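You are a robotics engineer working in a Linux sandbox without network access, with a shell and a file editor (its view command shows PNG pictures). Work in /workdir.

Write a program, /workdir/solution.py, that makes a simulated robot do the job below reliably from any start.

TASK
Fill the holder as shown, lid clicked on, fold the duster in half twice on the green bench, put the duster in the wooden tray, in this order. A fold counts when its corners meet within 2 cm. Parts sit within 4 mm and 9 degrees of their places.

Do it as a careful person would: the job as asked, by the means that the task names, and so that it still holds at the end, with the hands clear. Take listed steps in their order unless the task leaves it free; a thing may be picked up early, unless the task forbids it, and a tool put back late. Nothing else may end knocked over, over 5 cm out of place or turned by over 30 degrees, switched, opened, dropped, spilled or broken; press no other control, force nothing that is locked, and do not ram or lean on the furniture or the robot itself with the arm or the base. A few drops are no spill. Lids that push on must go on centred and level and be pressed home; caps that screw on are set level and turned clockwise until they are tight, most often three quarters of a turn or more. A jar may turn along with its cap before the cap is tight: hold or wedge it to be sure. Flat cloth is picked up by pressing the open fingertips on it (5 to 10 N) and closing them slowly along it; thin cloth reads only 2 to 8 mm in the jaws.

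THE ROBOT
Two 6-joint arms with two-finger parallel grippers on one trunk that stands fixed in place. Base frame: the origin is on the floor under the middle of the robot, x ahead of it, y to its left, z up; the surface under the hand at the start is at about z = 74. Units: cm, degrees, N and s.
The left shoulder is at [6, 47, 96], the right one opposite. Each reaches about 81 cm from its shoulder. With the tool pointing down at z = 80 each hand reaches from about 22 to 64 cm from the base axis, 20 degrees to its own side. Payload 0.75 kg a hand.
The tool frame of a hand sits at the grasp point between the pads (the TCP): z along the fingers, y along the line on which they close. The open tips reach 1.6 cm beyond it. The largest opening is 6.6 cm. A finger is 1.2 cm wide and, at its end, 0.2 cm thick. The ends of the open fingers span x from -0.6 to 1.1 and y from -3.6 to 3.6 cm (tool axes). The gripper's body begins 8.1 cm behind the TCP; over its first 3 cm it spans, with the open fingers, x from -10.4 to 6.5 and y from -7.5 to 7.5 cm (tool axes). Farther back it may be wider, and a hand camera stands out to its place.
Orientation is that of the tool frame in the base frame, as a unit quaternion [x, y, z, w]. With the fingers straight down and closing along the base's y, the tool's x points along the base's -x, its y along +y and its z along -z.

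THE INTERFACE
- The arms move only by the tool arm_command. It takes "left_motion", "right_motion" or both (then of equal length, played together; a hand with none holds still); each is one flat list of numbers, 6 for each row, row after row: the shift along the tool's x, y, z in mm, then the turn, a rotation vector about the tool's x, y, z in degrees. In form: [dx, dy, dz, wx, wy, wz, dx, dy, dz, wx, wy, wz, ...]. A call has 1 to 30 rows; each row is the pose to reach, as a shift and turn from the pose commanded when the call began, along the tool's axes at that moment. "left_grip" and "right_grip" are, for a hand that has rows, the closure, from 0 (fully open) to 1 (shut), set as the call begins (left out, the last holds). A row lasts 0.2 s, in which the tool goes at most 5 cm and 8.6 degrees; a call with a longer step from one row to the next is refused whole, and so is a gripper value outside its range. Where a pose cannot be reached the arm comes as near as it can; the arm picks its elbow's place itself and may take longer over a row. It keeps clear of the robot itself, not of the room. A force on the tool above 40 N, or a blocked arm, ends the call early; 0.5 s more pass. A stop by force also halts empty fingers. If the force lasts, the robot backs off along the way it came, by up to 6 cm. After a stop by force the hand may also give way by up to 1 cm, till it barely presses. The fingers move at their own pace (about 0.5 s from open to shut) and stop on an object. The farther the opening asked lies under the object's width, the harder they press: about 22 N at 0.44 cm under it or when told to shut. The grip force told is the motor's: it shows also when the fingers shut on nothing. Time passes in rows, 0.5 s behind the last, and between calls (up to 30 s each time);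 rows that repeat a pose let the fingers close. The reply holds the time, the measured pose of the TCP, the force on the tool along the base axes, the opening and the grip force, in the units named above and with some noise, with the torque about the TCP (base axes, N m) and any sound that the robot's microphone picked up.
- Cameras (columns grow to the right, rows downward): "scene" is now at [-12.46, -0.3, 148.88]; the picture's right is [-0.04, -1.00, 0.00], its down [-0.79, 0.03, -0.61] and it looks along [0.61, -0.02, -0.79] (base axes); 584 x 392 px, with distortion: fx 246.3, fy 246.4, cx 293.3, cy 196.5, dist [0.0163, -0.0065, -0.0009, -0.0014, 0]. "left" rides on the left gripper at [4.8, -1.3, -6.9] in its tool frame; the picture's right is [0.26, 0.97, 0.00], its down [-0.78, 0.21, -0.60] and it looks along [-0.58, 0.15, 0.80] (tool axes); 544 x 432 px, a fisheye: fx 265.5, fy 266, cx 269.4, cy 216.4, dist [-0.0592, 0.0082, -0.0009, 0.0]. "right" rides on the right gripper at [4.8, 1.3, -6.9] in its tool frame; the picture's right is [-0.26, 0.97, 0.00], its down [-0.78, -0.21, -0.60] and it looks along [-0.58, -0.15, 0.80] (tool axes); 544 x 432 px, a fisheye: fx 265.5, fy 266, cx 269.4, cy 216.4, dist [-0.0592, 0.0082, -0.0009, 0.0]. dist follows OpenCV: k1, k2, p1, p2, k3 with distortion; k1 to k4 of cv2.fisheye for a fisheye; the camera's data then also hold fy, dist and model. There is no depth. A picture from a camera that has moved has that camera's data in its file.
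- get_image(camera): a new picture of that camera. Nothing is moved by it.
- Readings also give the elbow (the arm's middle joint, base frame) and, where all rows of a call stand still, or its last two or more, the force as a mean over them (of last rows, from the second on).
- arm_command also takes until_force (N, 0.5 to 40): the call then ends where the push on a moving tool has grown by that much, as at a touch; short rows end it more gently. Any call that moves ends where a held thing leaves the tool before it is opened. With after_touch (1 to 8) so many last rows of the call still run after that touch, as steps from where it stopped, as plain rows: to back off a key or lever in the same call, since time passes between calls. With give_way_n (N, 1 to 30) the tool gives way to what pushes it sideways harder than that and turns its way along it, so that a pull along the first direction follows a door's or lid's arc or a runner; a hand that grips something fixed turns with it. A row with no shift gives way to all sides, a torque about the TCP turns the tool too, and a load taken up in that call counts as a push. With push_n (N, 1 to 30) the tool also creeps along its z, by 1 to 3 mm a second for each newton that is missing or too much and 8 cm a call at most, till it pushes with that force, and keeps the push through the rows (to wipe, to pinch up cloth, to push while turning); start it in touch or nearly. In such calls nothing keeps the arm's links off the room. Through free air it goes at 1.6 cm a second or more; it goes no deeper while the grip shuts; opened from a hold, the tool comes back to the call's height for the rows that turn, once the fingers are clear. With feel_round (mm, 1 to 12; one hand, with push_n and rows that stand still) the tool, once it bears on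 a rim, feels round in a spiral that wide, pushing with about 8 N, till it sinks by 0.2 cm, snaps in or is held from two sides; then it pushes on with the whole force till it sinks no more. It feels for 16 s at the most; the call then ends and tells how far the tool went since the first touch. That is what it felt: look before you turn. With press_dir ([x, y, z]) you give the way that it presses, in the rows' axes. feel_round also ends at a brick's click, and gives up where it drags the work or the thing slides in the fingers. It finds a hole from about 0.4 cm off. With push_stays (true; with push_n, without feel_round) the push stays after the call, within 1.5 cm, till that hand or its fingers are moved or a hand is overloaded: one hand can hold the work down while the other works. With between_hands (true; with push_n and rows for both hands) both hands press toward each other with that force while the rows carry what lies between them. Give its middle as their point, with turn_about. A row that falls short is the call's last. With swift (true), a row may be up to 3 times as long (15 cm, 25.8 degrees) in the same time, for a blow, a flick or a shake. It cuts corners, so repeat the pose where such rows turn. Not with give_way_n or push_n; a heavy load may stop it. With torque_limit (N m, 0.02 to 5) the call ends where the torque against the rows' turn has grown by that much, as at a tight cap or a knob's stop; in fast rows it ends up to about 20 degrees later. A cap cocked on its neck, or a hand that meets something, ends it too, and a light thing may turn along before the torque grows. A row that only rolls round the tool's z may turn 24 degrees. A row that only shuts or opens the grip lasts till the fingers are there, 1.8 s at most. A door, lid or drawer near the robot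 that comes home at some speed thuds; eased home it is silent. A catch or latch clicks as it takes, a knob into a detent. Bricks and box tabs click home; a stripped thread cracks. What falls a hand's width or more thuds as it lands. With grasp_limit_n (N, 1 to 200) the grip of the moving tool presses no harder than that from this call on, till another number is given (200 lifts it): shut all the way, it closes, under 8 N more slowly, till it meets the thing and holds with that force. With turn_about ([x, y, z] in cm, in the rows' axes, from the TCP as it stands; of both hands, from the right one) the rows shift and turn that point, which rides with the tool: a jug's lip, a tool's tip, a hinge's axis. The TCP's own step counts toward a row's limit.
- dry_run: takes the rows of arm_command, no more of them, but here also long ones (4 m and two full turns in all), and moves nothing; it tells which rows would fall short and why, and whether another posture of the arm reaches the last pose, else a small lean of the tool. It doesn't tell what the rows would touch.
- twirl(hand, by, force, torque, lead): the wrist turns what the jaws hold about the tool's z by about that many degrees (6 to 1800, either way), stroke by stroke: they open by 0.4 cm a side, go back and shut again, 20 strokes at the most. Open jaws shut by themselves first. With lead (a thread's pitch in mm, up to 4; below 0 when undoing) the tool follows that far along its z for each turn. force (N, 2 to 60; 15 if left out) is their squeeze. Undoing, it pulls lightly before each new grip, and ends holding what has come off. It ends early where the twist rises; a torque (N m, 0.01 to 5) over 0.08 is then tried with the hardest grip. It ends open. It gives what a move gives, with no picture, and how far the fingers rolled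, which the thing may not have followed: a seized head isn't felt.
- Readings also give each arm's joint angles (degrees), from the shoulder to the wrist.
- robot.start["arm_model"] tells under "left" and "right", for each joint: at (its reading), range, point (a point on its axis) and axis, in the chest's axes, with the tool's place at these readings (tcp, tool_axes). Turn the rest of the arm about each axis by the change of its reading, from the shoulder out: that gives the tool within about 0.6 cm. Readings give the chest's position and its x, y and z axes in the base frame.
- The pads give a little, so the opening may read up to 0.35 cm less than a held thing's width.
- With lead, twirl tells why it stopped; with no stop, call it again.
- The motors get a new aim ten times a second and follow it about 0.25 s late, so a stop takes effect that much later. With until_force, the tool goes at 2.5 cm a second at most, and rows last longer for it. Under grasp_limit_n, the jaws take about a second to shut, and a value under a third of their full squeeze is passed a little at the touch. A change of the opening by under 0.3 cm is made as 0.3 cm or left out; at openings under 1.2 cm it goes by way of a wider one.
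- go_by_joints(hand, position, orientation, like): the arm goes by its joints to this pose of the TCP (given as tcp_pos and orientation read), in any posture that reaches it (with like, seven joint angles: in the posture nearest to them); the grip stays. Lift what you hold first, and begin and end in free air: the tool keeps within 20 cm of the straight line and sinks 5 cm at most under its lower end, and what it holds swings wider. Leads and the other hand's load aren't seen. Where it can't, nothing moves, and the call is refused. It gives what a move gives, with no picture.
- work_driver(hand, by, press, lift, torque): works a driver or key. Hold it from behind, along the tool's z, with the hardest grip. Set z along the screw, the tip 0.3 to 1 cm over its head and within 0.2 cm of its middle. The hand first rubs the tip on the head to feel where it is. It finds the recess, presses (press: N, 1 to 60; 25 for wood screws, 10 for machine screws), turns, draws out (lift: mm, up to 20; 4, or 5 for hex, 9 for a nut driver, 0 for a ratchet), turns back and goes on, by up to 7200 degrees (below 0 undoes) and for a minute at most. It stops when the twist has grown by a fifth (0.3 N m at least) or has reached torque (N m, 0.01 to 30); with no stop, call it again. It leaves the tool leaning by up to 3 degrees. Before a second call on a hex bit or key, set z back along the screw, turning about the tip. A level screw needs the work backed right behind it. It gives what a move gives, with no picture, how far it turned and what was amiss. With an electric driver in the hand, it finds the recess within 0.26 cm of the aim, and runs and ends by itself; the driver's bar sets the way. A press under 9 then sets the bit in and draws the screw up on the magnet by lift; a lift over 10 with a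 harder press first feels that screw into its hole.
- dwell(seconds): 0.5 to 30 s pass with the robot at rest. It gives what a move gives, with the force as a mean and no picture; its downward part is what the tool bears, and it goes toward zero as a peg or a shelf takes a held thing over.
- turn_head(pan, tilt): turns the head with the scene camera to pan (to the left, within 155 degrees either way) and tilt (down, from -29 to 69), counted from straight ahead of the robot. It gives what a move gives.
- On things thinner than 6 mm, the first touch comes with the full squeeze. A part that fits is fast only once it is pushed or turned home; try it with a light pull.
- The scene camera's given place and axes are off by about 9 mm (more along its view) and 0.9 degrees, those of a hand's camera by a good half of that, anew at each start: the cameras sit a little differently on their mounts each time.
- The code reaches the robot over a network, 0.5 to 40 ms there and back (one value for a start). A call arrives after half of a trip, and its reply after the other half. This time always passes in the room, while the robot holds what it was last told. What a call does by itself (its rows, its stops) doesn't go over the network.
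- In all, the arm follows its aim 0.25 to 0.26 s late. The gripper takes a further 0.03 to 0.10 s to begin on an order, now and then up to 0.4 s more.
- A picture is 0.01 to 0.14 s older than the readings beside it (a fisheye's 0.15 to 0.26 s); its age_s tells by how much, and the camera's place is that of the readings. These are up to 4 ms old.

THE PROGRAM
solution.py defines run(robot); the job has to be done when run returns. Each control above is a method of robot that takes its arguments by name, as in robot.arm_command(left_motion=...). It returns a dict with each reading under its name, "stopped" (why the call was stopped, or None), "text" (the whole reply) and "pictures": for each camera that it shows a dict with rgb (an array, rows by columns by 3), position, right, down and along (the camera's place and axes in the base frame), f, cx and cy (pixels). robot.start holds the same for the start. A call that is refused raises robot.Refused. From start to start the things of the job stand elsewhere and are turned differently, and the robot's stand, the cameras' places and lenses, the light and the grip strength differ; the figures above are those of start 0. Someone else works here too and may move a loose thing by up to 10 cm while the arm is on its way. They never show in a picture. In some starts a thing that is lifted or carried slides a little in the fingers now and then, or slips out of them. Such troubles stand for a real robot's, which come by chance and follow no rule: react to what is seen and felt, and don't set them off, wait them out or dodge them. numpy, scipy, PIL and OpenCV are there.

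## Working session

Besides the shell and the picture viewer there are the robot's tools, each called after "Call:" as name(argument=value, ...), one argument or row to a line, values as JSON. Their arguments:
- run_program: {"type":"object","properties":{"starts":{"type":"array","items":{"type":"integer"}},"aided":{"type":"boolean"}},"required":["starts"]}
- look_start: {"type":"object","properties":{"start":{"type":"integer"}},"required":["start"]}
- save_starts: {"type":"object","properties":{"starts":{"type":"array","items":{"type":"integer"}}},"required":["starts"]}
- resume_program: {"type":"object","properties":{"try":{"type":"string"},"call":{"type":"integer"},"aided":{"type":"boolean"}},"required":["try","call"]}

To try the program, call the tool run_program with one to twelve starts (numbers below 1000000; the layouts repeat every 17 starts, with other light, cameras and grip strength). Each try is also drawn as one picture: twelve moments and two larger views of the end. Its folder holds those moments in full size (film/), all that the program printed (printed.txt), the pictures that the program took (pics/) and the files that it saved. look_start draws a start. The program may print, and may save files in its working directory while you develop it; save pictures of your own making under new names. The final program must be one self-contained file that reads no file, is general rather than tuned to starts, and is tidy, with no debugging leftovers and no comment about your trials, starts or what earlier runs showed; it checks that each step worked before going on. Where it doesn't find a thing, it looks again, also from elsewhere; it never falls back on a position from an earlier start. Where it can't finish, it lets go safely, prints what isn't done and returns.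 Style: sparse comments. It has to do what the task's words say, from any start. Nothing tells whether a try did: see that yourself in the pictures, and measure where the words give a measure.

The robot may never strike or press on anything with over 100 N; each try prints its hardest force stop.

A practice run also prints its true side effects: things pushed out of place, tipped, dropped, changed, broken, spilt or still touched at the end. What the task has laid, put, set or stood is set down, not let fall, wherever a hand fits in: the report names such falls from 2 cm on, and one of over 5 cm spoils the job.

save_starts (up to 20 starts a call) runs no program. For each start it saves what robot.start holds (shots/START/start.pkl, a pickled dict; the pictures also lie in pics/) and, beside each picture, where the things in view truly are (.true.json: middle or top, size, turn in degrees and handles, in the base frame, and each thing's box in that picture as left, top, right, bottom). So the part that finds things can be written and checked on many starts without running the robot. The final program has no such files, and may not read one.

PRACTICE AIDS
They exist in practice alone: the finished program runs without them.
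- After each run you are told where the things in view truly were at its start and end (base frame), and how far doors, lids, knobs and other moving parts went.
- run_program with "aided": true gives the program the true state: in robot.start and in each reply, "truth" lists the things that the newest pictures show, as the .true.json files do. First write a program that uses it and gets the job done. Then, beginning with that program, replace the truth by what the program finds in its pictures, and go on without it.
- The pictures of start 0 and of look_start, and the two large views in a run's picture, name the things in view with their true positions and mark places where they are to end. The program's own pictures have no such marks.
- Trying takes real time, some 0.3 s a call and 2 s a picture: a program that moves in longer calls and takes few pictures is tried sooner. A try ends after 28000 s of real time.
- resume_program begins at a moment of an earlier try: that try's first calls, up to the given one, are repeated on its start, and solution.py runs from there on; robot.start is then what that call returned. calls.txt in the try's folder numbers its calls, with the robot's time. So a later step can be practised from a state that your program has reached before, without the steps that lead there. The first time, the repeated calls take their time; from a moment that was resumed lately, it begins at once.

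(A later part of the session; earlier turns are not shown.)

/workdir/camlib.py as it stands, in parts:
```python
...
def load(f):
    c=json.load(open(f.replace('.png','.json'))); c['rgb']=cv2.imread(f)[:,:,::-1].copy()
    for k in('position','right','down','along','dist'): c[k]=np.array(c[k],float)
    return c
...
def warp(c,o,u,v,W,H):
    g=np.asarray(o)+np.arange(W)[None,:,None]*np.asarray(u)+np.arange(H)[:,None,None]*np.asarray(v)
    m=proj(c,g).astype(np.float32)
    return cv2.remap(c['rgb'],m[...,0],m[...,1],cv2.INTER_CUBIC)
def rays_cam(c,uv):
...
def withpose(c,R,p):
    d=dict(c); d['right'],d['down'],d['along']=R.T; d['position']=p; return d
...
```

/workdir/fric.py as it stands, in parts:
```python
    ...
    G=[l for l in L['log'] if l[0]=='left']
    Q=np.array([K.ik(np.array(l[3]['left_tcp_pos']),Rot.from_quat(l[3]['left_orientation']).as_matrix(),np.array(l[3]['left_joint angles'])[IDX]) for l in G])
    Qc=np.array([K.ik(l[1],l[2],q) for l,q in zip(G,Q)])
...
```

View /workdir/pics/a.png

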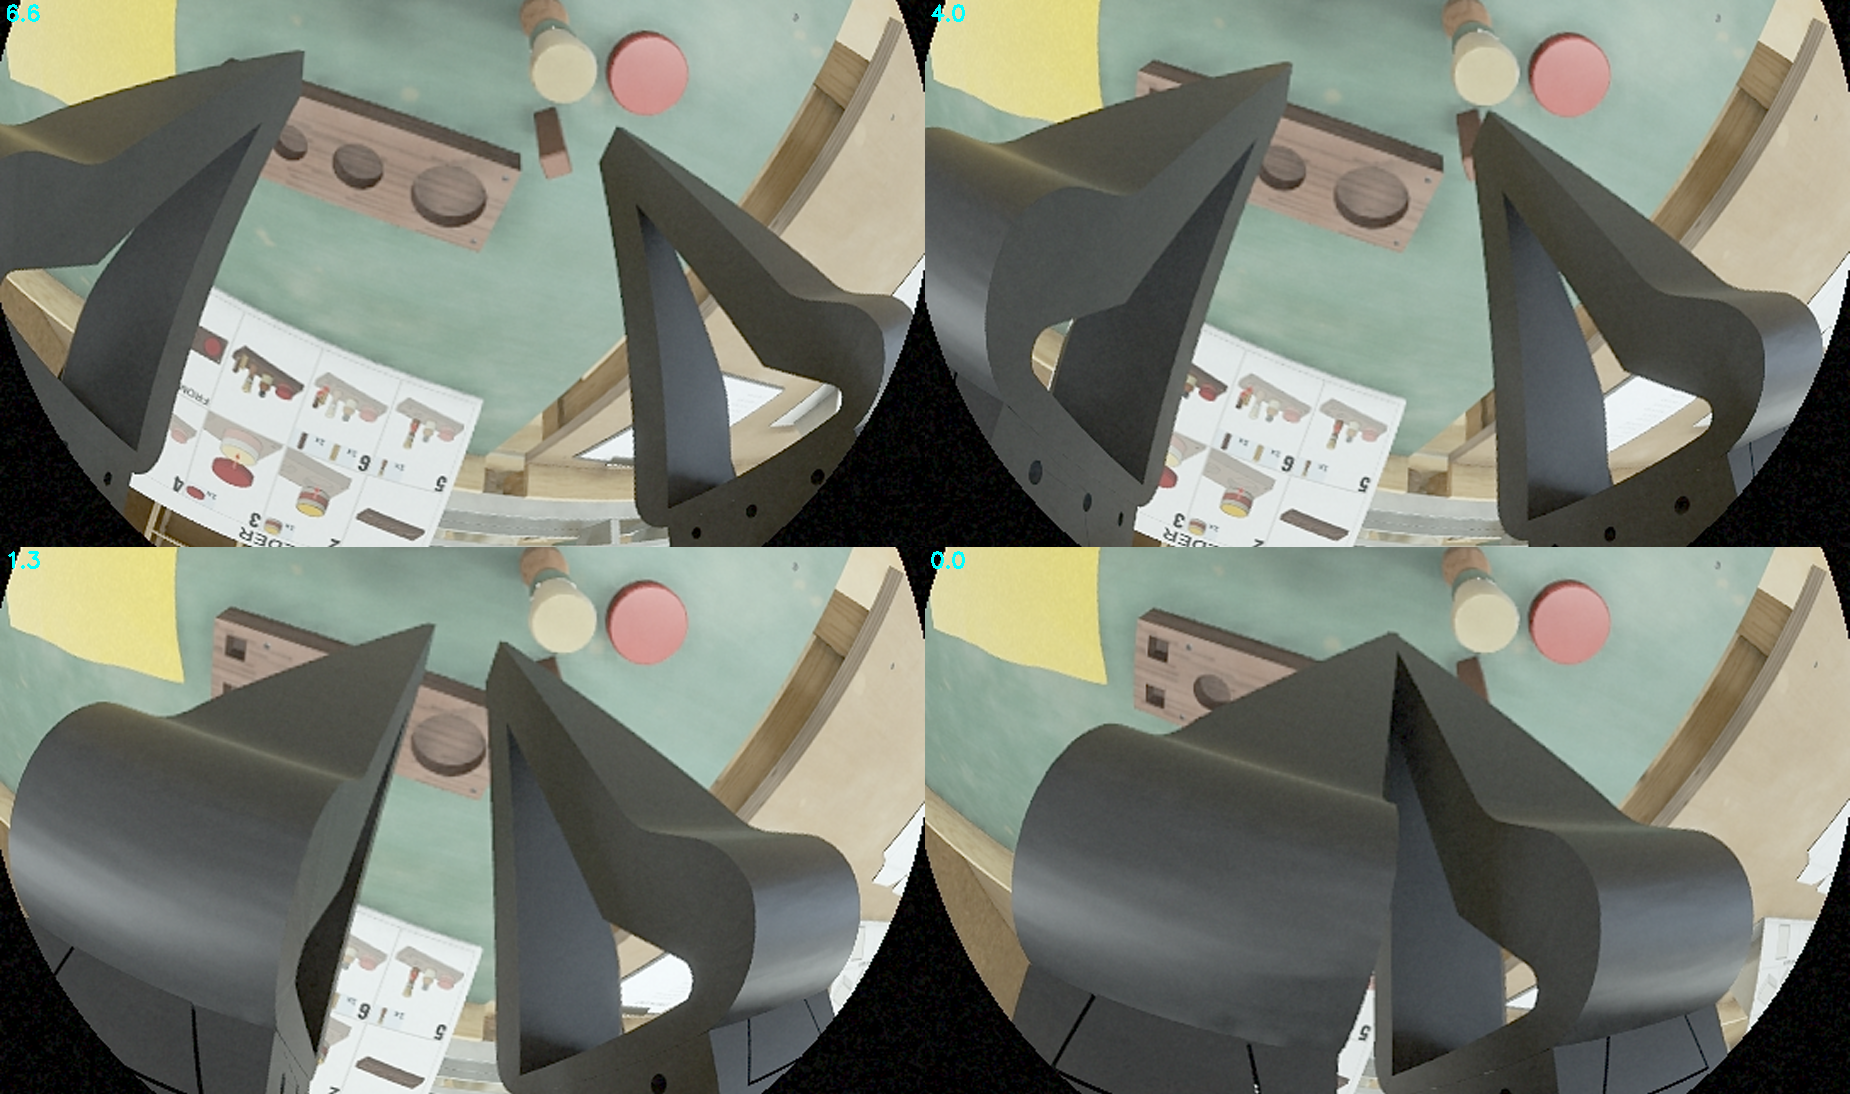

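```bash
cd /workdir; cat > tri.py <<'E'
import pickle
from camlib import *
from scipy.spatial.transform import Rotation as Rot
np.set_printoptions(precision=2,suppress=True)
c=pickle.load(open('runs/004_start9/log.pkl','rb'))['pics'][33][2]
Re=np.array([[0.2538, -0.7766, -0.5766], [0.9672, 0.2041, 0.1508], [0.0006, -0.596, 0.803]]);pe=np.array([ 4.78,-1.29,-6.92])
Z=Rot.from_euler('z',-3.26,degrees=True).as_matrix()
Re=Z@Rot.from_rotvec([0.11,-0.76,3.26],degrees=True).as_matrix()@Re;pe=Z@(pe+[-0.34,0.5,0.65]);print(pe)
pts={'+tip near':{6.6:(617,128),4:(564,112),1.3:(500,95)},'+tip far':{6.6:(600,161),4:(551,147),1.3:(487,136)},'+apex':{6.6:(637,206),4:(579,193),1.3:(507,178)},
'+win bottom':{6.6:(668,507),4:(603,519),1.3:(520,529),0:(468,529)},'+notch':{6.6:(763,365),4:(701,370),1.3:(604,370),0:(535,367)},
'+far end':{6.6:(636,510),4:(577,520),1.3:(498,527),0:(450,528)},'+knee in':{6.6:(795,298),4:(728,294),1.3:(640,280),0:(570,270)},'+knee out':{6.6:(838,287),4:(805,293),1.3:(745,283),0:(695,277)},
'+hole':{6.6:(751,511),4:(684,534)},'+bulge in':{6.6:(884,355),4:(838,360),1.3:(757,360),0:(677,355)},'+bulge out':{4:(897,350),1.3:(860,355),0:(828,355)},
'-tip near':{6.6:(304,51),4:(367,62),1.3:(434,77)},'-tip far':{6.6:(302,90),4:(363,100),1.3:(428,120)},'-apex':{6.6:(261,123),4:(330,141)},'-win bottom':{6.6:(137,450),4:(221,485),1.3:(319,506)},'-knee out':{4:(25,140),1.3:(170,169),0:(250,188)},'-knee in':{6.6:(100,165),4:(200,193),1.3:(355,232),0:(468,258)}}
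for n,o in pts.items():
    A=np.zeros((3,3));b=np.zeros(3);sg=1 if n[0]=='+' else -1
    for w,(u,v) in o.items():
        r=Re@rays_cam(c,[(u+.5)/1.7-.5,(v+.5)/1.7-.5+110]);M=np.eye(3)-np.outer(r,r);A+=M;b+=M@(pe-[0,sg*w/2,0])
    print(n,np.linalg.solve(A,b))
E
python3 tri.py
cat > solution.py <<'E'
import numpy as np, cv2, time, os, sys, pickle
from scipy.spatial.transform import Rotation as Rot
R0=np.diag([-1.,1,-1])
def ori(yaw=0,pitch=0,roll=0): return Rot.from_euler('ZYX',[yaw,-pitch,roll],degrees=True).as_matrix()@R0
def run(robot):
    s=robot.start; log=[]; pics=[]
    cmd={h:[np.array(s[h+'_tcp_pos']),Rot.from_quat(s[h+'_orientation']).as_matrix()] for h in('left','right')}
    def move(h,p,R,hold=2,**kw):
        p0,Ra=cmd[h]
        d=Ra.T@(np.array(p)-p0)*10; w=Rot.from_matrix(Ra.T@R).as_rotvec(degrees=True)
        n=int(max(1,np.ceil(np.linalg.norm(d)/30),np.ceil(np.linalg.norm(w)/7)))
        rows=[np.r_[d,w]*(i+1)/n for i in range(n)]+[np.r_[d,w]]*hold
        r=robot.arm_command(**{h+'_motion':[float(x) for x in np.concatenate(rows[:30])]},**kw)
        cmd[h]=[np.array(p,float),R]
        print(p,r['stopped'],r[h+'_tcp_pos'],[k for k in r if 'short' in k])
        log.append((h,np.array(p,float),R,{k:v for k,v in r.items() if k not in('pictures',)}))
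        return r
    def pic(c):
        r=robot.get_image(camera=c); pics.append((c,len(log)-1,r['pictures'][c]))
    move('right',[25,-45,102],ori())
    robot.turn_head(pan=10,tilt=30)
    v=np.array([.8,.3,-.52]);v/=np.linalg.norm(v)
    for pt in (35,0):
      for yaw in (0,45,90,-45,-90):
        move('left',[26,12,115],Rot.from_euler('ZY',[20,pt],degrees=True).as_matrix()@ori(yaw)); pic('scene')
    move('left',[36,5,90],ori(0))
    for a in (0,90):
        move('left',[40,0,92],ori(-90,60)@Rot.from_euler('z',a,degrees=True).as_matrix()); pic('scene')
    pickle.dump(dict(start=s,log=log,pics=pics),open('log.pkl','wb'))
E
```

```text
[ 4.39 -1.04 -6.27]
+tip near [0.79 0.06 1.66]
+tip far [-0.15  0.1   1.71]
+apex [ 0.17  0.24 -0.16]
+win bottom [-1.62  0.69 -5.48]
+notch [ 1.09  0.56 -4.3 ]
+far end [-2.43  0.66 -5.33]
+knee in [ 1.92  0.58 -3.84]
+knee out [ 1.99  2.05 -3.74]
+hole [ 0.04  0.76 -6.12]
+bulge in [ 2.73  0.61 -5.27]
+bulge out [ 2.76  2.29 -5.32]
-tip near [0.79 0.02 1.77]
-tip far [-0.01  0.11  1.58]
-apex [ 0.08 -0.17 -0.03]
-win bottom [-1.73 -0.61 -5.43]
-knee out [ 2.78 -1.72 -4.58]
-knee in [ 2.01 -0.45 -3.92]
```

Call:
run_program(
  starts=[14],
)

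```text
start 14: the program ran to its end; ended at 44 s after 27 calls; force stops 0; side effects: none; picture: runs/005_start14/film.png
truly, at the start (base frame, cm): polish tin middle [42.9, 17.9, 76.1], turned -173.0 degrees; lemon oil bottle middle [39.8, 43.7, 78.7], turned 147.0 degrees; round wax brush middle [44.9, 34.7, 79.6], turned -68.0 degrees; pale filler stick middle [45.1, 24.0, 77.1], turned -115.0 degrees; dark filler stick middle [28.2, 32.2, 77.1], turned -125.0 degrees; red lid middle [37.4, 34.0, 74.6], turned -174.0 degrees; duster middle [47.0, -3.1, 74.0], its own corners [[29.7, 14.9, 74.1], [29.4, -19.5, 74.1], [63.5, -20.3, 74.1], [63.8, 14.0, 74.1]], 100% lying open; green bench top [65.0, -3.0, 74.0], turned -90.0 degrees; wooden tray top [44.2, -36.3, 74.5], turned -78.0 degrees
truly, at the end (base frame, cm): polish tin middle [42.9, 17.9, 76.1], turned -173.0 degrees; lemon oil bottle middle [39.8, 43.7, 78.7], turned 147.0 degrees; round wax brush middle [44.9, 34.7, 79.6], turned -68.0 degrees; pale filler stick middle [45.1, 24.0, 77.1], turned -115.0 degrees; dark filler stick middle [28.2, 32.2, 77.1], turned -125.0 degrees; red lid middle [37.4, 34.0, 74.6], turned -174.0 degrees; duster middle [47.0, -3.1, 74.0], its own corners [[29.7, 14.9, 74.1], [29.4, -19.5, 74.1], [63.5, -20.3, 74.1], [63.8, 14.0, 74.1]], 100% lying open; green bench top [65.0, -3.0, 74.0], turned -90.0 degrees; wooden tray top [44.2, -36.3, 74.5], turned -78.0 degrees; wooden tray middle [44.2, -36.3, 75.5], turned -78.0 degrees
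[25, -45, 102] None [24.92, -44.93, 101.91] []
[26, 12, 115] None [26.17, 12.15, 114.96] []
[26, 12, 115] None [26.16, 12.1, 115.04] []
[26, 12, 115] None [26.17, 12.05, 114.91] []
[26, 12, 115] None [26.18, 12.09, 114.89] []
[26, 12, 115] None [26.17, 12.09, 114.99] []
[26, 12, 115] None [26.08, 12.21, 115.02] []
[26, 12, 115] None [26.14, 12.09, 114.95] []
[26, 12, 115] None [26.09, 12.04, 114.95] []
[26, 12, 115] None [26.12, 11.99, 114.95] []
[26, 12, 115] None [26.13, 12.03, 115.06] []
[36, 5, 90] None [35.87, 5.1, 89.99] []
[40, 0, 92] None [39.59, -0.11, 91.92] []
[40, 0, 92] None [39.85, -0.11, 92.0] []
```

```bash
cd /workdir; cat > grip.py <<'E'
import pickle
from camlib import *
from scipy.spatial.transform import Rotation as Rot
L=pickle.load(open('runs/005_start14/log.pkl','rb'));o=[]
for k in (0,2,4,5,7,9):
    _,i,c=L['pics'][k];r=L['log'][i][3];p=np.array(r['left_tcp_pos']);R=Rot.from_quat(r['left_orientation']).as_matrix()
    c['rgb']=(255*(c['rgb']/255.)**.6).astype(np.uint8)
    u=R[:,1] if k in(0,5) else R[:,0]
    im=warp(c,p-u*15-R[:,2]*22,u*.05,R[:,2]*.05,600,520)
    for a in range(-15,16,5): cv2.line(im,(300+a*20,0),(300+a*20,520),(0,255,255),1); cv2.putText(im,str(a),(302+a*20,12),0,.4,(255,255,0))
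    for a in range(-20,5,5): cv2.line(im,(0,440+a*20),(600,440+a*20),(0,255,255),1); cv2.putText(im,str(a),(2,438+a*20),0,.4,(255,255,0))
    cv2.putText(im,str((R.T@(c['position']-p)).round()),(20,510),0,.6,(255,0,255),2)
    o.append(im)
cv2.imwrite('pics/a.png',np.vstack([np.hstack(o[:3]),np.hstack(o[3:])])[:,:,::-1])
E
python3 grip.py
```

```text
(no output)
```

View /workdir/pics/a.png

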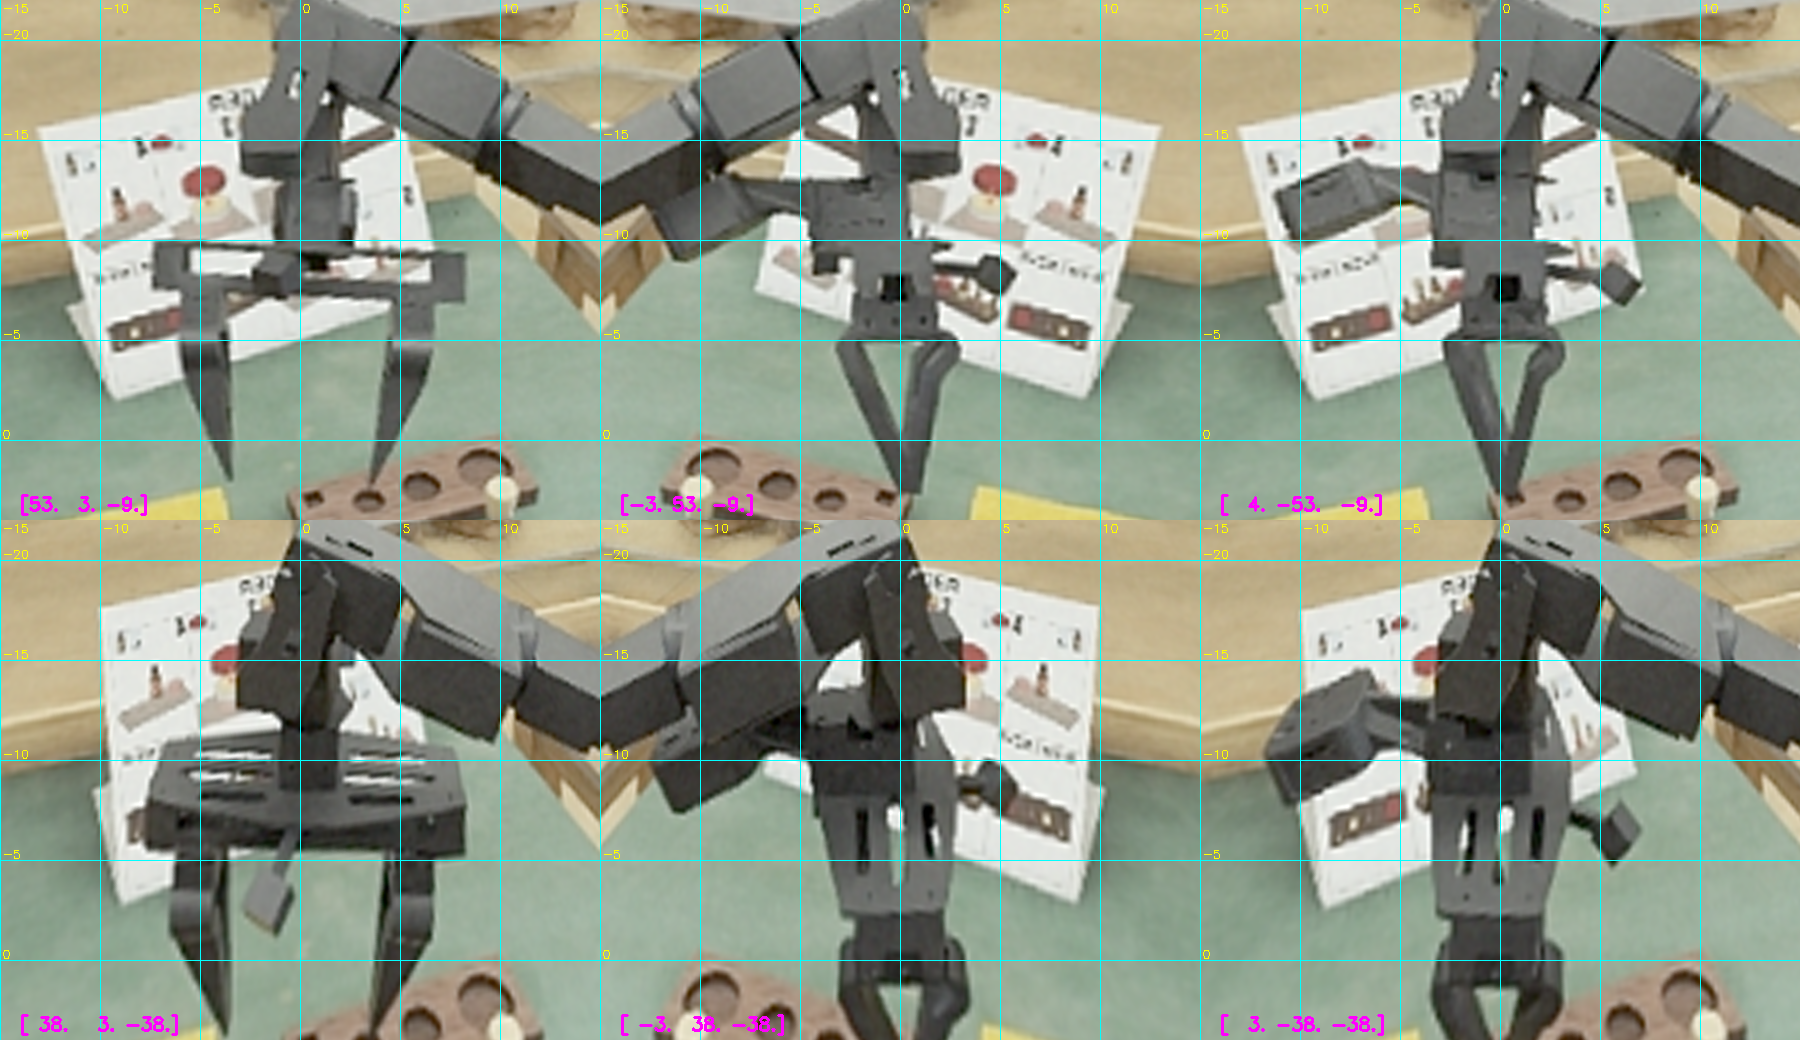

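```bash
cd /workdir; cat > prof.py <<'E'
import pickle
from camlib import *
o=[];S=[pickle.load(open(f'runs/004_start{s}/ba2.pkl','rb')) for s in(0,9,14)]
def fit(B): return [withpose(c,r,p) for c,r,p in zip(B['C'],B['R'],B['P'])]
k=50
for n,rad in(('polish tin',2.6),('lemon oil bottle',1.8),('round wax brush',1.2),('red lid',2.85)):
  for mode in(0,1):
    ims=[]
    for B in S:
        p=np.r_[B['T'][n]['centre'][:2],74]
        for c in fit(B):
            v=p+[0,0,5]-c['position'];el=-v[2]/np.linalg.norm(v);d=np.linalg.norm(v);v[2]=0;v/=np.linalg.norm(v);u=np.cross(v,[0,0,1])
            if el>.8 or d>30: continue
            a=(p+[0,0,12]-u*3.5-v*rad*mode,u/k,[0,0,-1/k],7*k,int(12.5*k))
            if mode: a=(p+[0,0,12]-u*.5-v*rad,u/k,[0,0,-1/k],k,int(12.5*k))
            im=warp(c,*a).astype(float);m=dict(c);m['rgb']=B['mask']*255;im[warp(m,*a)<200]=np.nan;ims.append(im)
    im=(255*(np.nan_to_num(np.nanmedian(ims,0))/255)**.7).astype(np.uint8);o.append(im)
im=np.hstack(o).copy()
for z in range(12): 
    im[(12-z)*k,::4]=(0,255,255);cv2.putText(im,str(z),(0,(12-z)*k),0,.5,(255,255,0))
for j in range(4):
  for r in range(-3,4): im[::4,j*8*k+int((3.5+r)*k)]=(0,255,255)
row=[]
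for z in(74.4,74.8,75.2):
    ims=[]
    for B in S[2:]:
        for c in fit(B)[13:19]:
            a=([59.5,43,z],[0,-1/22.2,0],[-1/22.2,0,0],533,200);i=warp(c,*a).astype(float);m=dict(c);m['rgb']=B['mask']*255;i[warp(m,*a)<200]=np.nan;ims.append(i)
    row.append(np.clip(np.nan_to_num(np.nanmean(ims,0))*2,0,255).astype(np.uint8))
row=np.hstack(row)
cv2.imwrite('pics/a.png',np.vstack([im[:,:1599],row])[:,:,::-1])
E
python3 -W ignore prof.py
```

```text
(no output)
```

View /workdir/pics/a.png

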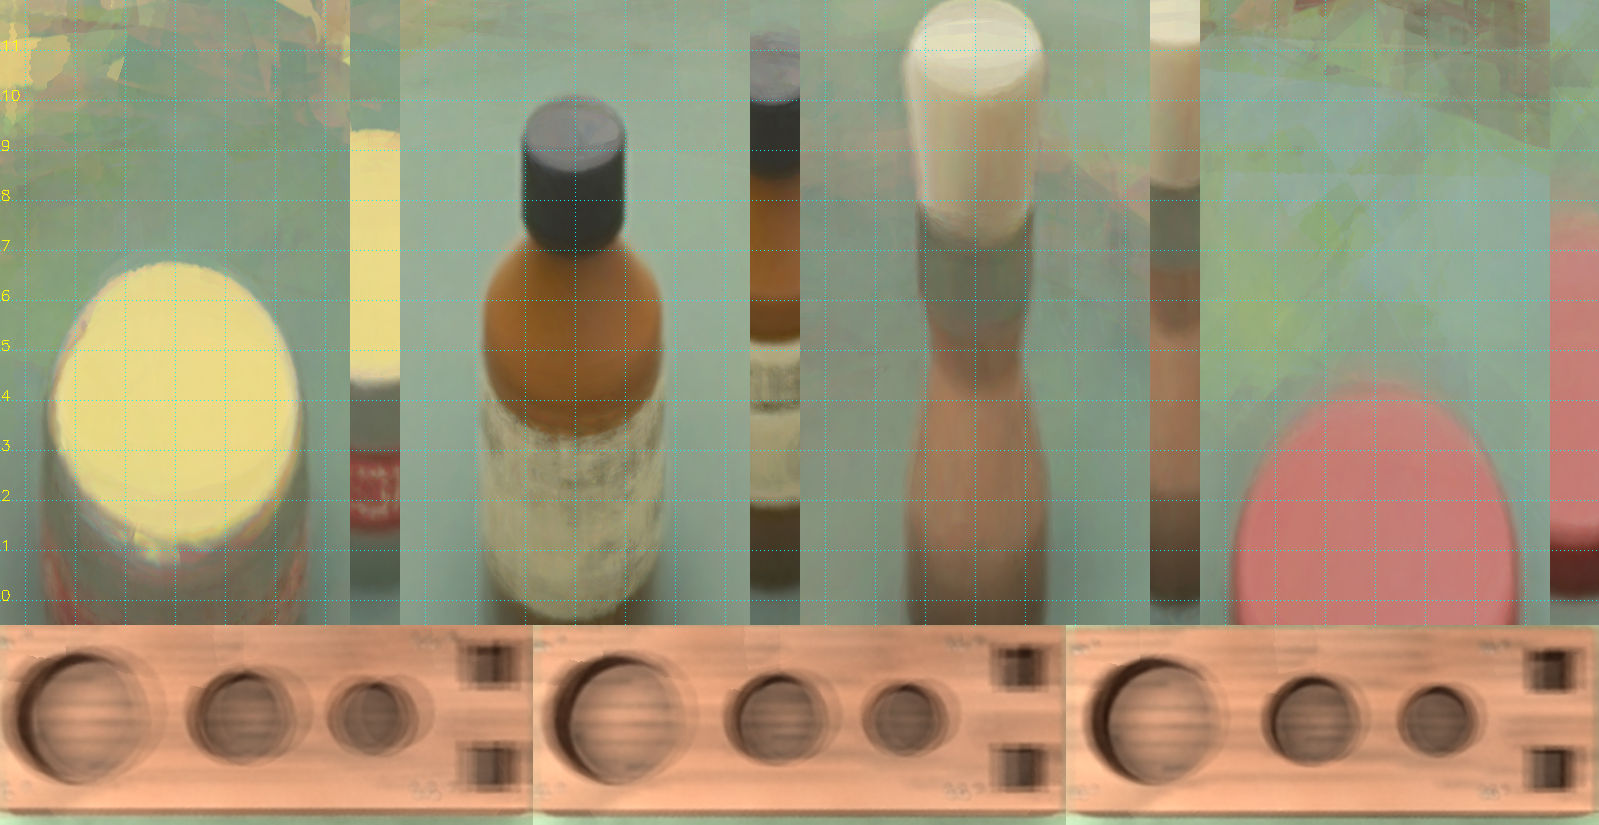

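```bash
mkdir -p /workdir/src; cd /workdir/src; cat > core.py <<'E'
"""Fills the polish holder, folds the duster twice and lays it in the tray (cm, degrees, N)."""
import cv2
import numpy as np
from scipy.spatial.transform import Rotation

BENCH = 74.0
UP = np.array([0.0, 0.0, 1.0])
OPEN = 6.6
TIP = 1.65


class Trouble(Exception):
    """A step that could not be done."""


# ---------------------------------------------------------------- geometry

def turn(vector):
    return cv2.Rodrigues(np.radians(np.asarray(vector, float)))[0]


def turn_of(matrix):
    return Rotation.from_matrix(matrix).as_rotvec(degrees=True)


def unit(v):
    v = np.asarray(v, float)
    return v / (np.linalg.norm(v, axis=-1, keepdims=True) + 1e-12)


def heading(v):
    return float(np.degrees(np.arctan2(v[1], v[0])))


def wrap(angle, period=360.0):
    return (angle + period / 2) % period - period / 2


class Pose:
    def __init__(self, p=(0, 0, 0), R=None):
        self.p = np.array(p, float)
        self.R = np.eye(3) if R is None else np.array(R, float)

    def __matmul__(self, other):
        return Pose(self(other.p), self.R @ other.R)

    def __call__(self, points):
        return np.asarray(points, float) @ self.R.T + self.p

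    def inverse(self):
        return Pose(-self.R.T @ self.p, self.R.T)

    def shifted(self, shift):
        return Pose(self.p + shift, self.R)

    def at_height(self, z):
        return Pose([self.p[0], self.p[1], z], self.R)

    def nudged(self, x):
        return Pose(self.p + x[:3], turn(x[3:6]) @ self.R)

    def toward(self, other, share):
        spin = turn_of(other.R @ self.R.T)
        return Pose(self.p + share * (other.p - self.p), turn(share * spin) @ self.R)

    def gap(self, other):
        return np.linalg.norm(other.p - self.p), np.linalg.norm(turn_of(other.R @ self.R.T))


def standing(x, y, yaw=0.0, z=BENCH):
    return Pose([x, y, z], turn([0, 0, yaw]))


def downward(yaw=0.0, lean=0.0):
    """Tool axes with the fingers down, the camera facing yaw and the tips swung that way by lean."""
    return turn([0, 0, yaw]) @ turn([0, -lean, 0]) @ np.diag([-1.0, 1.0, -1.0])


def line(a, b, step=3.0):
    far, spin = a.gap(b)
    n = int(max(1, np.ceil(far / step), np.ceil(spin / 5.5)))
    return [a.toward(b, (i + 1) / n) for i in range(n)]


# ---------------------------------------------------------------- arms

JOINTS = [0, 1, 3, 4, 5, 6]
DEAD_BAND = np.array([0.27, 0.65, 0.47, 0.05, 0.10, 0.35])
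SAG = np.array([0.0, -0.25, 0.0, 0.0, -0.1, 0.0])


class Arm:
    """Kinematics of one arm, with the joint and camera offsets that calibration finds."""

    def __init__(self, start, side):
        model = start["arm_model"][side]
        chest = Pose(start["chest position"], np.array(start["chest axes"]).T)
        self.side = side
        self.zero = np.array(model["at"])[JOINTS]
        self.limits = np.array(model["range"])[JOINTS]
        self.points = chest(np.array(model["point"])[JOINTS])
        self.axes = unit(np.array(model["axis"])[JOINTS] @ chest.R.T)
        tool_axes = Rotation.from_matrix(np.array(model["tool_axes"]).T).as_matrix()
        self.tool = chest @ Pose(model["tcp"], tool_axes)
        self.shoulder = self.points[1]
        self.offsets = np.zeros(6)
        self.lag = np.zeros(6)
        self.read(start)
        self.mount = self.forward(self.q).inverse() @ camera_pose(start["pictures"][side])
        self.eye = self.mount

    def read(self, reply):
        side = self.side
        told = Pose(reply[side + "_tcp_pos"], Rotation.from_quat(reply[side + "_orientation"]).as_matrix())
        self.q = self.solve(told, np.array(reply[side + "_joint angles"])[JOINTS])[0]
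        self.width = reply[side + "_width"]
        self.force = np.array(reply.get(side + "_mean force", reply[side + "_wrist_force"]))

    def chain(self, q):
        frame, axes, points = Pose(), [], []
        for axis, point, angle in zip(self.axes, self.points, q - self.zero):
            axes.append(frame.R @ axis)
            points.append(frame(point))
            R = turn(axis * angle)
            frame = frame @ Pose(point - R @ point, R)
        return frame @ self.tool, np.array(axes), np.array(points)

    def forward(self, q):
        return self.chain(q)[0]

    def solve(self, goal, q):
        q = np.array(q, float)
        for _ in range(40):
            pose, axes, points = self.chain(q)
            J = np.c_[np.cross(axes, pose.p - points), 10 * axes].T
            error = np.r_[goal.p - pose.p, 10 * np.radians(turn_of(goal.R @ pose.R.T))]
            if np.abs(error).max() < 2e-3:
                return q, True
            step = np.degrees(np.linalg.solve(J.T @ J + 0.02 * np.eye(6), J.T @ error))
            q += step * min(1.0, 20.0 / np.abs(step).max())
        return q, False

    @property
    def pose(self):
        return self.forward(self.q + self.offsets)

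    def posture(self, pose, seed=None):
        """Joint readings that put the tool at pose, or None where that is out of easy reach."""
        if seed is None:
            waist = heading(pose.p - self.shoulder) - heading(self.tool.p - self.shoulder)
            seed = np.array([self.zero[0] + waist * self.axes[0][2], 25, 85, 0, 70, 0.0])
            seed[5] = wrap(turn_of(self.forward(seed).R.T @ pose.R)[2] * (self.axes[5] @ self.tool.R[:, 2]))
        q, found = self.solve(pose, seed + self.offsets)
        q = q - self.offsets
        inside = (q > self.limits[:, 0] + 4).all() and (q < self.limits[:, 1] - 4).all()
        return q if found and inside and q[2] > 14 and q[4] > 10 else None

    def joint_path(self, poses):
        path, q = [], self.q
        for pose in poses:
            q = self.posture(pose, q)
            if q is None:
                raise Trouble(f"the {self.side} hand can't reach {pose.p.round(1)}")
            path.append(q)
        return path

    def rows(self, path, settle):
        """Rows that lead each joint by its dead band, so that the tool itself follows the path."""
        base = self.forward(self.q + self.lag + SAG).inverse()
        last, lead, aims = self.q, np.zeros(6), []
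        for q in path:
            lead = np.where(np.abs(q - last) > 0.02, np.sign(q - last) * DEAD_BAND, lead)
            aims.append(q + lead)
            last = q
        if settle:
            aims += [aims[-1], aims[-1], last]
        steps = [base @ self.forward(aim + SAG) for aim in aims]
        self.aim = aims[-1]
        return [float(v) for s in steps for v in np.r_[10 * s.p, turn_of(s.R)]]


def camera_pose(picture):
    axes = np.array([picture["right"], picture["down"], picture["along"]]).T
    return Pose(picture["position"], Rotation.from_matrix(axes).as_matrix())


class Rig:
    def __init__(self, robot):
        self.robot = robot
        self.left, self.right = Arm(robot.start, "left"), Arm(robot.start, "right")
        self.arms = (self.left, self.right)

    def call(self, control, **arguments):
        try:
            reply = getattr(self.robot, control)(**arguments)
        except self.robot.Refused as refusal:
            raise Trouble(f"{control} was refused: {refusal}")
        for arm in self.arms:
            arm.read(reply)
        return reply

    def play(self, paths, settle=True, pressing=False, **options):
        """Runs joint paths of equal length; pressing keeps what the arms fell short as their lag."""
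        count = len(next(iter(paths.values())))
        for first in range(0, count, 26):
            final = first + 26 >= count
            motions = {arm.side + "_motion": arm.rows(path[first:first + 26], settle and final)
                       for arm, path in paths.items()}
            before = {arm: arm.q for arm in paths}
            reply = self.call("arm_command", **motions, **options)
            for arm, path in paths.items():
                if reply["stopped"]:
                    arm.lag = np.clip(arm.q - before[arm], -DEAD_BAND, DEAD_BAND)
                elif pressing or not (settle and final):
                    arm.lag = arm.aim - arm.q
                else:
                    arm.lag = np.zeros(6)
            if reply["stopped"]:
                break
        return reply

    def follow(self, arm, poses, step=3.0, **options):
        path, last = [], arm.pose
        for pose in poses:
            path += line(last, pose, step)
            last = pose
        return self.play({arm: arm.joint_path(path)}, **options)

    def go(self, arm, *poses, within=None, **options):
        reply = self.follow(arm, poses, **options)
        for _ in range(4 if within else 0):
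            far, spin = arm.pose.gap(poses[-1])
            if reply["stopped"] or far + spin / 8 < within:
                break
            reply = self.follow(arm, poses[-1:])
        return reply

    def grip(self, arm, width, rows=1, **options):
        closure = float(np.clip(1 - width / OPEN, 0, 1))
        return self.call("arm_command", **{arm.side + "_motion": [0.0] * 6 * rows, arm.side + "_grip": closure},
                         **options)
E
cat > dev.py <<'E'


# ---- development only
import pickle, time
np.set_printoptions(precision=2, suppress=True, linewidth=200)


class Spy:
    def __init__(self, robot):
        self._r = robot; self.start = robot.start; self.Refused = robot.Refused
        self.log = []; self.truth = {}; self.n = 0; self.note(robot.start)

    def note(self, r):
        for t in r.get("truth") or []:
            self.truth[t["name"] + ("_top" if "top" in t else "")] = t

    def __getattr__(self, name):
        def f(**kw):
            r = getattr(self._r, name)(**kw); self.n += 1
            self.note(r)
            self.log.append((name, kw, {k: v for k, v in r.items() if k != "text"}))
            extra = {k: v for k, v in r.items() if v is not None and not k.startswith(("left_", "right_", "chest", "head", "left j", "right j")) and k not in ("t", "text", "truth", "pictures", "taken")}
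            if extra: print("   #%d" % self.n, extra)
            return r
        return f

    def save(self):
        pickle.dump(dict(start=self.start, log=self.log), open("log.pkl", "wb"))
E
cat > t_cloth1.py <<'E'

def run(robot):
    spy = Spy(robot); rig = Rig(spy); L, R = rig.arms
    def snap(tag, cams=('scene',)):
        for c in cams: spy.get_image(camera=c)
        d = spy.truth['duster']; print(spy.n, tag, d['own_corners'], d['top_z'], d['lies_open'], 'w', L.width, R.width)
        return np.array(d['own_corners'])
    try:
        C = np.array(spy.truth['duster']['corners']); near = C[np.argsort(C[:, 0])[:2]]; near = near[np.argsort(-near[:, 1])]
        far = C[np.argsort(C[:, 0])[2:]]; far = far[np.argsort(-far[:, 1])]
        rng = np.random.default_rng(0)
        for i in range(8):
            g = Pose([36, -20, 90] + rng.normal(size=3) * [4, .5, .15, .15][i % 4], downward()) if i % 4 == 0 else g.shifted(rng.normal(size=3) * [4, .5, .15, .15][i % 4])
            q0 = R.q; rig.go(R, g); print('err', R.pose.p - g.p, 'dq', R.q - q0, 'qerr', R.q - R.posture(g, R.q), R.force)
        for arm, c, s in ((L, near[0], -1), (R, near[1], 1)):
            g = Pose([c[0] + 3.0, c[1] + s * 1.5, 78], downward(90 * s * -1))
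            rig.go(arm, g.at_height(93), g, within=.2); rig.grip(arm, 4.0)
            rig.go(arm, g.at_height(76.2))
            r = rig.call('arm_command', **{arm.side + '_motion': [0.] * 36}, push_n=7)
            print(arm.pose.p, arm.force); snap('pressed', (arm.side,))
            r = rig.call('arm_command', **{arm.side + '_motion': [0.] * 60, arm.side + '_grip': 1.0}, push_n=7, grasp_limit_n=30)
            print(arm.pose.p, arm.force, arm.width); snap('pinched', (arm.side,))
        a = {L: L.pose, R: R.pose}
        def both(shifts):
            P = {}
            for arm in a:
                path, last = [], arm.pose
                for s in shifts:
                    g = a[arm].shifted(s); path += [last.toward(g, (i + 1) / 5) for i in range(5)]; last = g
                P[arm] = arm.joint_path(path)
            rig.play(P)
        both([[0, 0, 3]]); snap('lift', ('scene', 'left', 'right'))
        both([[0, 0, 10], [-3, 0, 16]]); c = snap('drag', ('scene', 'left', 'right'))
        D = np.sort(c[:, 0])[2:].mean() - near[:, 0].mean() - 6
        both([[D * .3, 0, 15], [D * .6, 0, 11]]); snap('mid')
        both([[D * .85, 0, 6], [D, 0, 1.5]]); snap('down', ('scene', 'left', 'right'))
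        rig.grip(L, 4); rig.grip(R, 4); snap('open')
        both([[D, 0, 8], [D - 5, 0, 16]]); snap('end', ('scene', 'left', 'right'))
    finally:
        spy.save()
E
cat core.py dev.py t_cloth1.py > ../solution.py
```

```text
(no output)
```

Call:
run_program(
  starts=[14],
  aided=true,
)

```text
start 14: the program ran to its end; ended at 66 s after 48 calls; force stops 0; side effects: none; picture: runs/006_start14/film.png
truly, at the start (base frame, cm): polish tin middle [42.9, 17.9, 76.1], turned -173.0 degrees; lemon oil bottle middle [39.8, 43.7, 78.7], turned 147.0 degrees; round wax brush middle [44.9, 34.7, 79.6], turned -68.0 degrees; pale filler stick middle [45.1, 24.0, 77.1], turned -115.0 degrees; dark filler stick middle [28.2, 32.2, 77.1], turned -125.0 degrees; red lid middle [37.4, 34.0, 74.6], turned -174.0 degrees; duster middle [47.0, -3.1, 74.0], its own corners [[29.7, 14.9, 74.1], [29.4, -19.5, 74.1], [63.5, -20.3, 74.1], [63.8, 14.0, 74.1]], 100% lying open; green bench top [65.0, -3.0, 74.0], turned -90.0 degrees; wooden tray top [44.2, -36.3, 74.5], turned -78.0 degrees
truly, at the end (base frame, cm): polish tin middle [42.9, 17.9, 76.1], turned -173.0 degrees; lemon oil bottle middle [39.8, 43.7, 78.7], turned 147.0 degrees; round wax brush middle [44.9, 34.7, 79.6], turned -68.0 degrees; pale filler stick middle [45.1, 24.0, 77.1], turned -115.0 degrees; dark filler stick middle [28.2, 32.2, 77.1], turned -125.0 degrees; red lid middle [37.4, 34.0, 74.6], turned -174.0 degrees; duster middle [43.7, 2.3, 74.7], its own corners [[50.0, 15.1, 74.2], [25.5, -3.8, 74.1], [57.1, -14.3, 74.1], [49.3, 18.3, 74.1]], 59% lying open; green bench top [65.0, -3.0, 74.0], turned -90.0 degrees; wooden tray top [44.2, -36.3, 74.5],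 turned -78.0 degrees; wooden tray middle [44.2, -36.3, 75.5], turned -78.0 degrees
err [-0.16 -0.07 -0.08] dq [-21.46 -16.08  53.59   0.42 -38.98 -20.85] qerr [-0.13 -0.27  0.56  0.44 -0.34 -0.07] [ 0.3 -0.1 -0.2]
err [-0.02  0.11  0.06] dq [-0.12  0.02 -0.69 -0.36  0.81 -0.43] qerr [ 0.09  0.11 -0.28  0.08  0.26 -0.17] [-0.8  0.  -0.8]
err [ 0.09 -0.14 -0.13] dq [-0.3   0.48 -0.1  -0.17 -0.39  0.22] qerr [-0.18  0.1   0.12 -0.09 -0.14  0.08] [0.3 1.1 0. ]
err [-0.08  0.04  0.09] dq [ 0.29 -0.68  0.53  0.28 -0.08 -0.16] qerr [ 0.03 -0.22  0.13  0.19 -0.07 -0.16] [-1.4 -0.3 -0.1]
err [0.14 0.17 0.1 ] dq [ 10.98  -3.58  22.29  -0.37 -19.13  11.16] qerr [ 0.07 -0.1  -0.11 -0.19 -0.34  0.09] [0.4 0.5 1.4]
err [-0.02 -0.01  0.02] dq [ 0.23 -0.33  1.09  0.01 -0.03  0.69] qerr [ 0.1   0.03 -0.1  -0.19  0.25  0.57] [-0.1  1.2 -0.5]
err [-0.01 -0.13 -0.11] dq [-0.16  0.31 -0.08  0.21 -0.26 -0.76] qerr [-0.14  0.07  0.17  0.02 -0.08 -0.27] [-0.7  0.2 -1.1]
err [0.17 0.13 0.21] dq [-0.26 -0.24 -0.59 -0.19  0.27 -0.24] qerr [-0.01 -0.17 -0.28 -0.17  0.05 -0.13] [-0.3 -0.3 -0.5]
[33.08 13.16 75.56] [-1.39  1.88  4.33]
17 pressed [[29.8, 14.7, 74.0], [29.4, -19.5, 74.1], [63.5, -20.3, 74.1], [63.7, 14.0, 74.1]] 74.2 1.0 w 4.01 6.59
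[33.2  12.96 75.56] [-1.61  1.54  7.78] 0.25
19 pinched [[31.5, 14.6, 74.0], [29.1, -19.4, 74.1], [63.3, -19.2, 74.1], [61.6, 15.2, 74.1]] 75.5 1.0 w 0.25 6.59
[ 32.61 -17.83  75.93] [-1.51 -2.28  6.93]
25 pressed [[31.5, 14.6, 74.0], [29.2, -19.3, 74.1], [63.3, -19.2, 74.1], [61.6, 15.2, 74.1]] 75.5 0.99 w 0.25 4.03
[ 32.66 -17.8   75.83] [-1.85 -2.24  7.69] 0.0
27 pinched [[31.5, 14.6, 74.0], [31.3, -19.1, 74.1], [63.3, -19.2, 74.1], [61.6, 15.2, 74.1]] 75.6 0.98 w 0.25 0.0
31 lift [[32.1, 14.9, 74.7], [28.9, -18.7, 74.1], [63.1, -18.8, 74.1], [61.2, 15.6, 74.1]] 77.7 0.98 w 0.25 0.0
35 drag [[29.2, 14.6, 88.6], [23.4, -10.2, 74.1], [57.3, -14.1, 74.1], [49.3, 18.3, 74.1]] 91.5 0.75 w 0.25 0.0
37 mid [[42.6, 14.8, 83.4], [23.8, -7.8, 74.4], [57.2, -14.2, 74.1], [49.3, 18.3, 74.1]] 86.2 0.65 w 0.25 0.0
41 down [[49.7, 14.4, 74.5], [25.6, -3.8, 74.2], [57.1, -14.3, 74.1], [49.3, 18.3, 74.1]] 77.3 0.59 w 0.23 0.0
44 open [[50.0, 15.2, 74.2], [25.5, -3.8, 74.1], [57.1, -14.3, 74.1], [49.3, 18.3, 74.1]] 77.2 0.59 w 4.03 4.01
48 end [[50.0, 15.1, 74.2], [25.5, -3.8, 74.1], [57.1, -14.3, 74.1], [49.3, 18.3, 74.1]] 77.2 0.59 w 4.03 4.01
```

```bash
cd /workdir; ls runs/006_start14/pics/*.png | xargs -n1 basename | tr '\n' ' '; cat > show.py <<'E'
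import sys,pickle,cv2,numpy as np
# show.py rundir cols scale n1 n2 ...  (call numbers of get_image; ranges a-b; optional camera filter cam=left)
d=sys.argv[1];cols=int(sys.argv[2]);sc=float(sys.argv[3]);L=pickle.load(open(d+'/log.pkl','rb'))['log']
ns=[];cam=None
for a in sys.argv[4:]:
    if a.startswith('cam='): cam=a[4:].split(',')
    elif '-' in a: x,y=a.split('-');ns+=range(int(x),min(int(y),len(L))+1)
    else: ns.append(int(a))
o=[]
for n in ns:
    for c,p in L[n-1][2].get('pictures',{}).items():
        if cam and c not in cam: continue
        im=p['rgb'][:,:,::-1]
        if c=='scene': im=cv2.resize(im[80:296,130:402],None,fx=2,fy=2,interpolation=2)
        im=cv2.resize(im,None,fx=sc,fy=sc,interpolation=3 if sc<1 else 2);cv2.putText(im,f'{n} {c}',(3,14),0,.5,(255,255,0),1);o.append(im)
while len(o)%cols:o.append(o[0]*0)
cv2.imwrite('pics/a.png',np.vstack([np.hstack(o[i:i+cols]) for i in range(0,len(o),cols)]))
E
python3 show.py runs/006_start14 4 0.75 17 19 25 27 29-31 33-35 39-41 46-48
```

```text
000_left.png 000_right.png 000_scene.png 021_left.png 024_left.png 032_right.png 034_right.png 036_scene.png 037_left.png 038_right.png 040_scene.png 041_left.png 042_right.png 044_scene.png 046_scene.png 047_left.png 048_right.png 051_scene.png 053_scene.png 054_left.png 055_right.png 
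```

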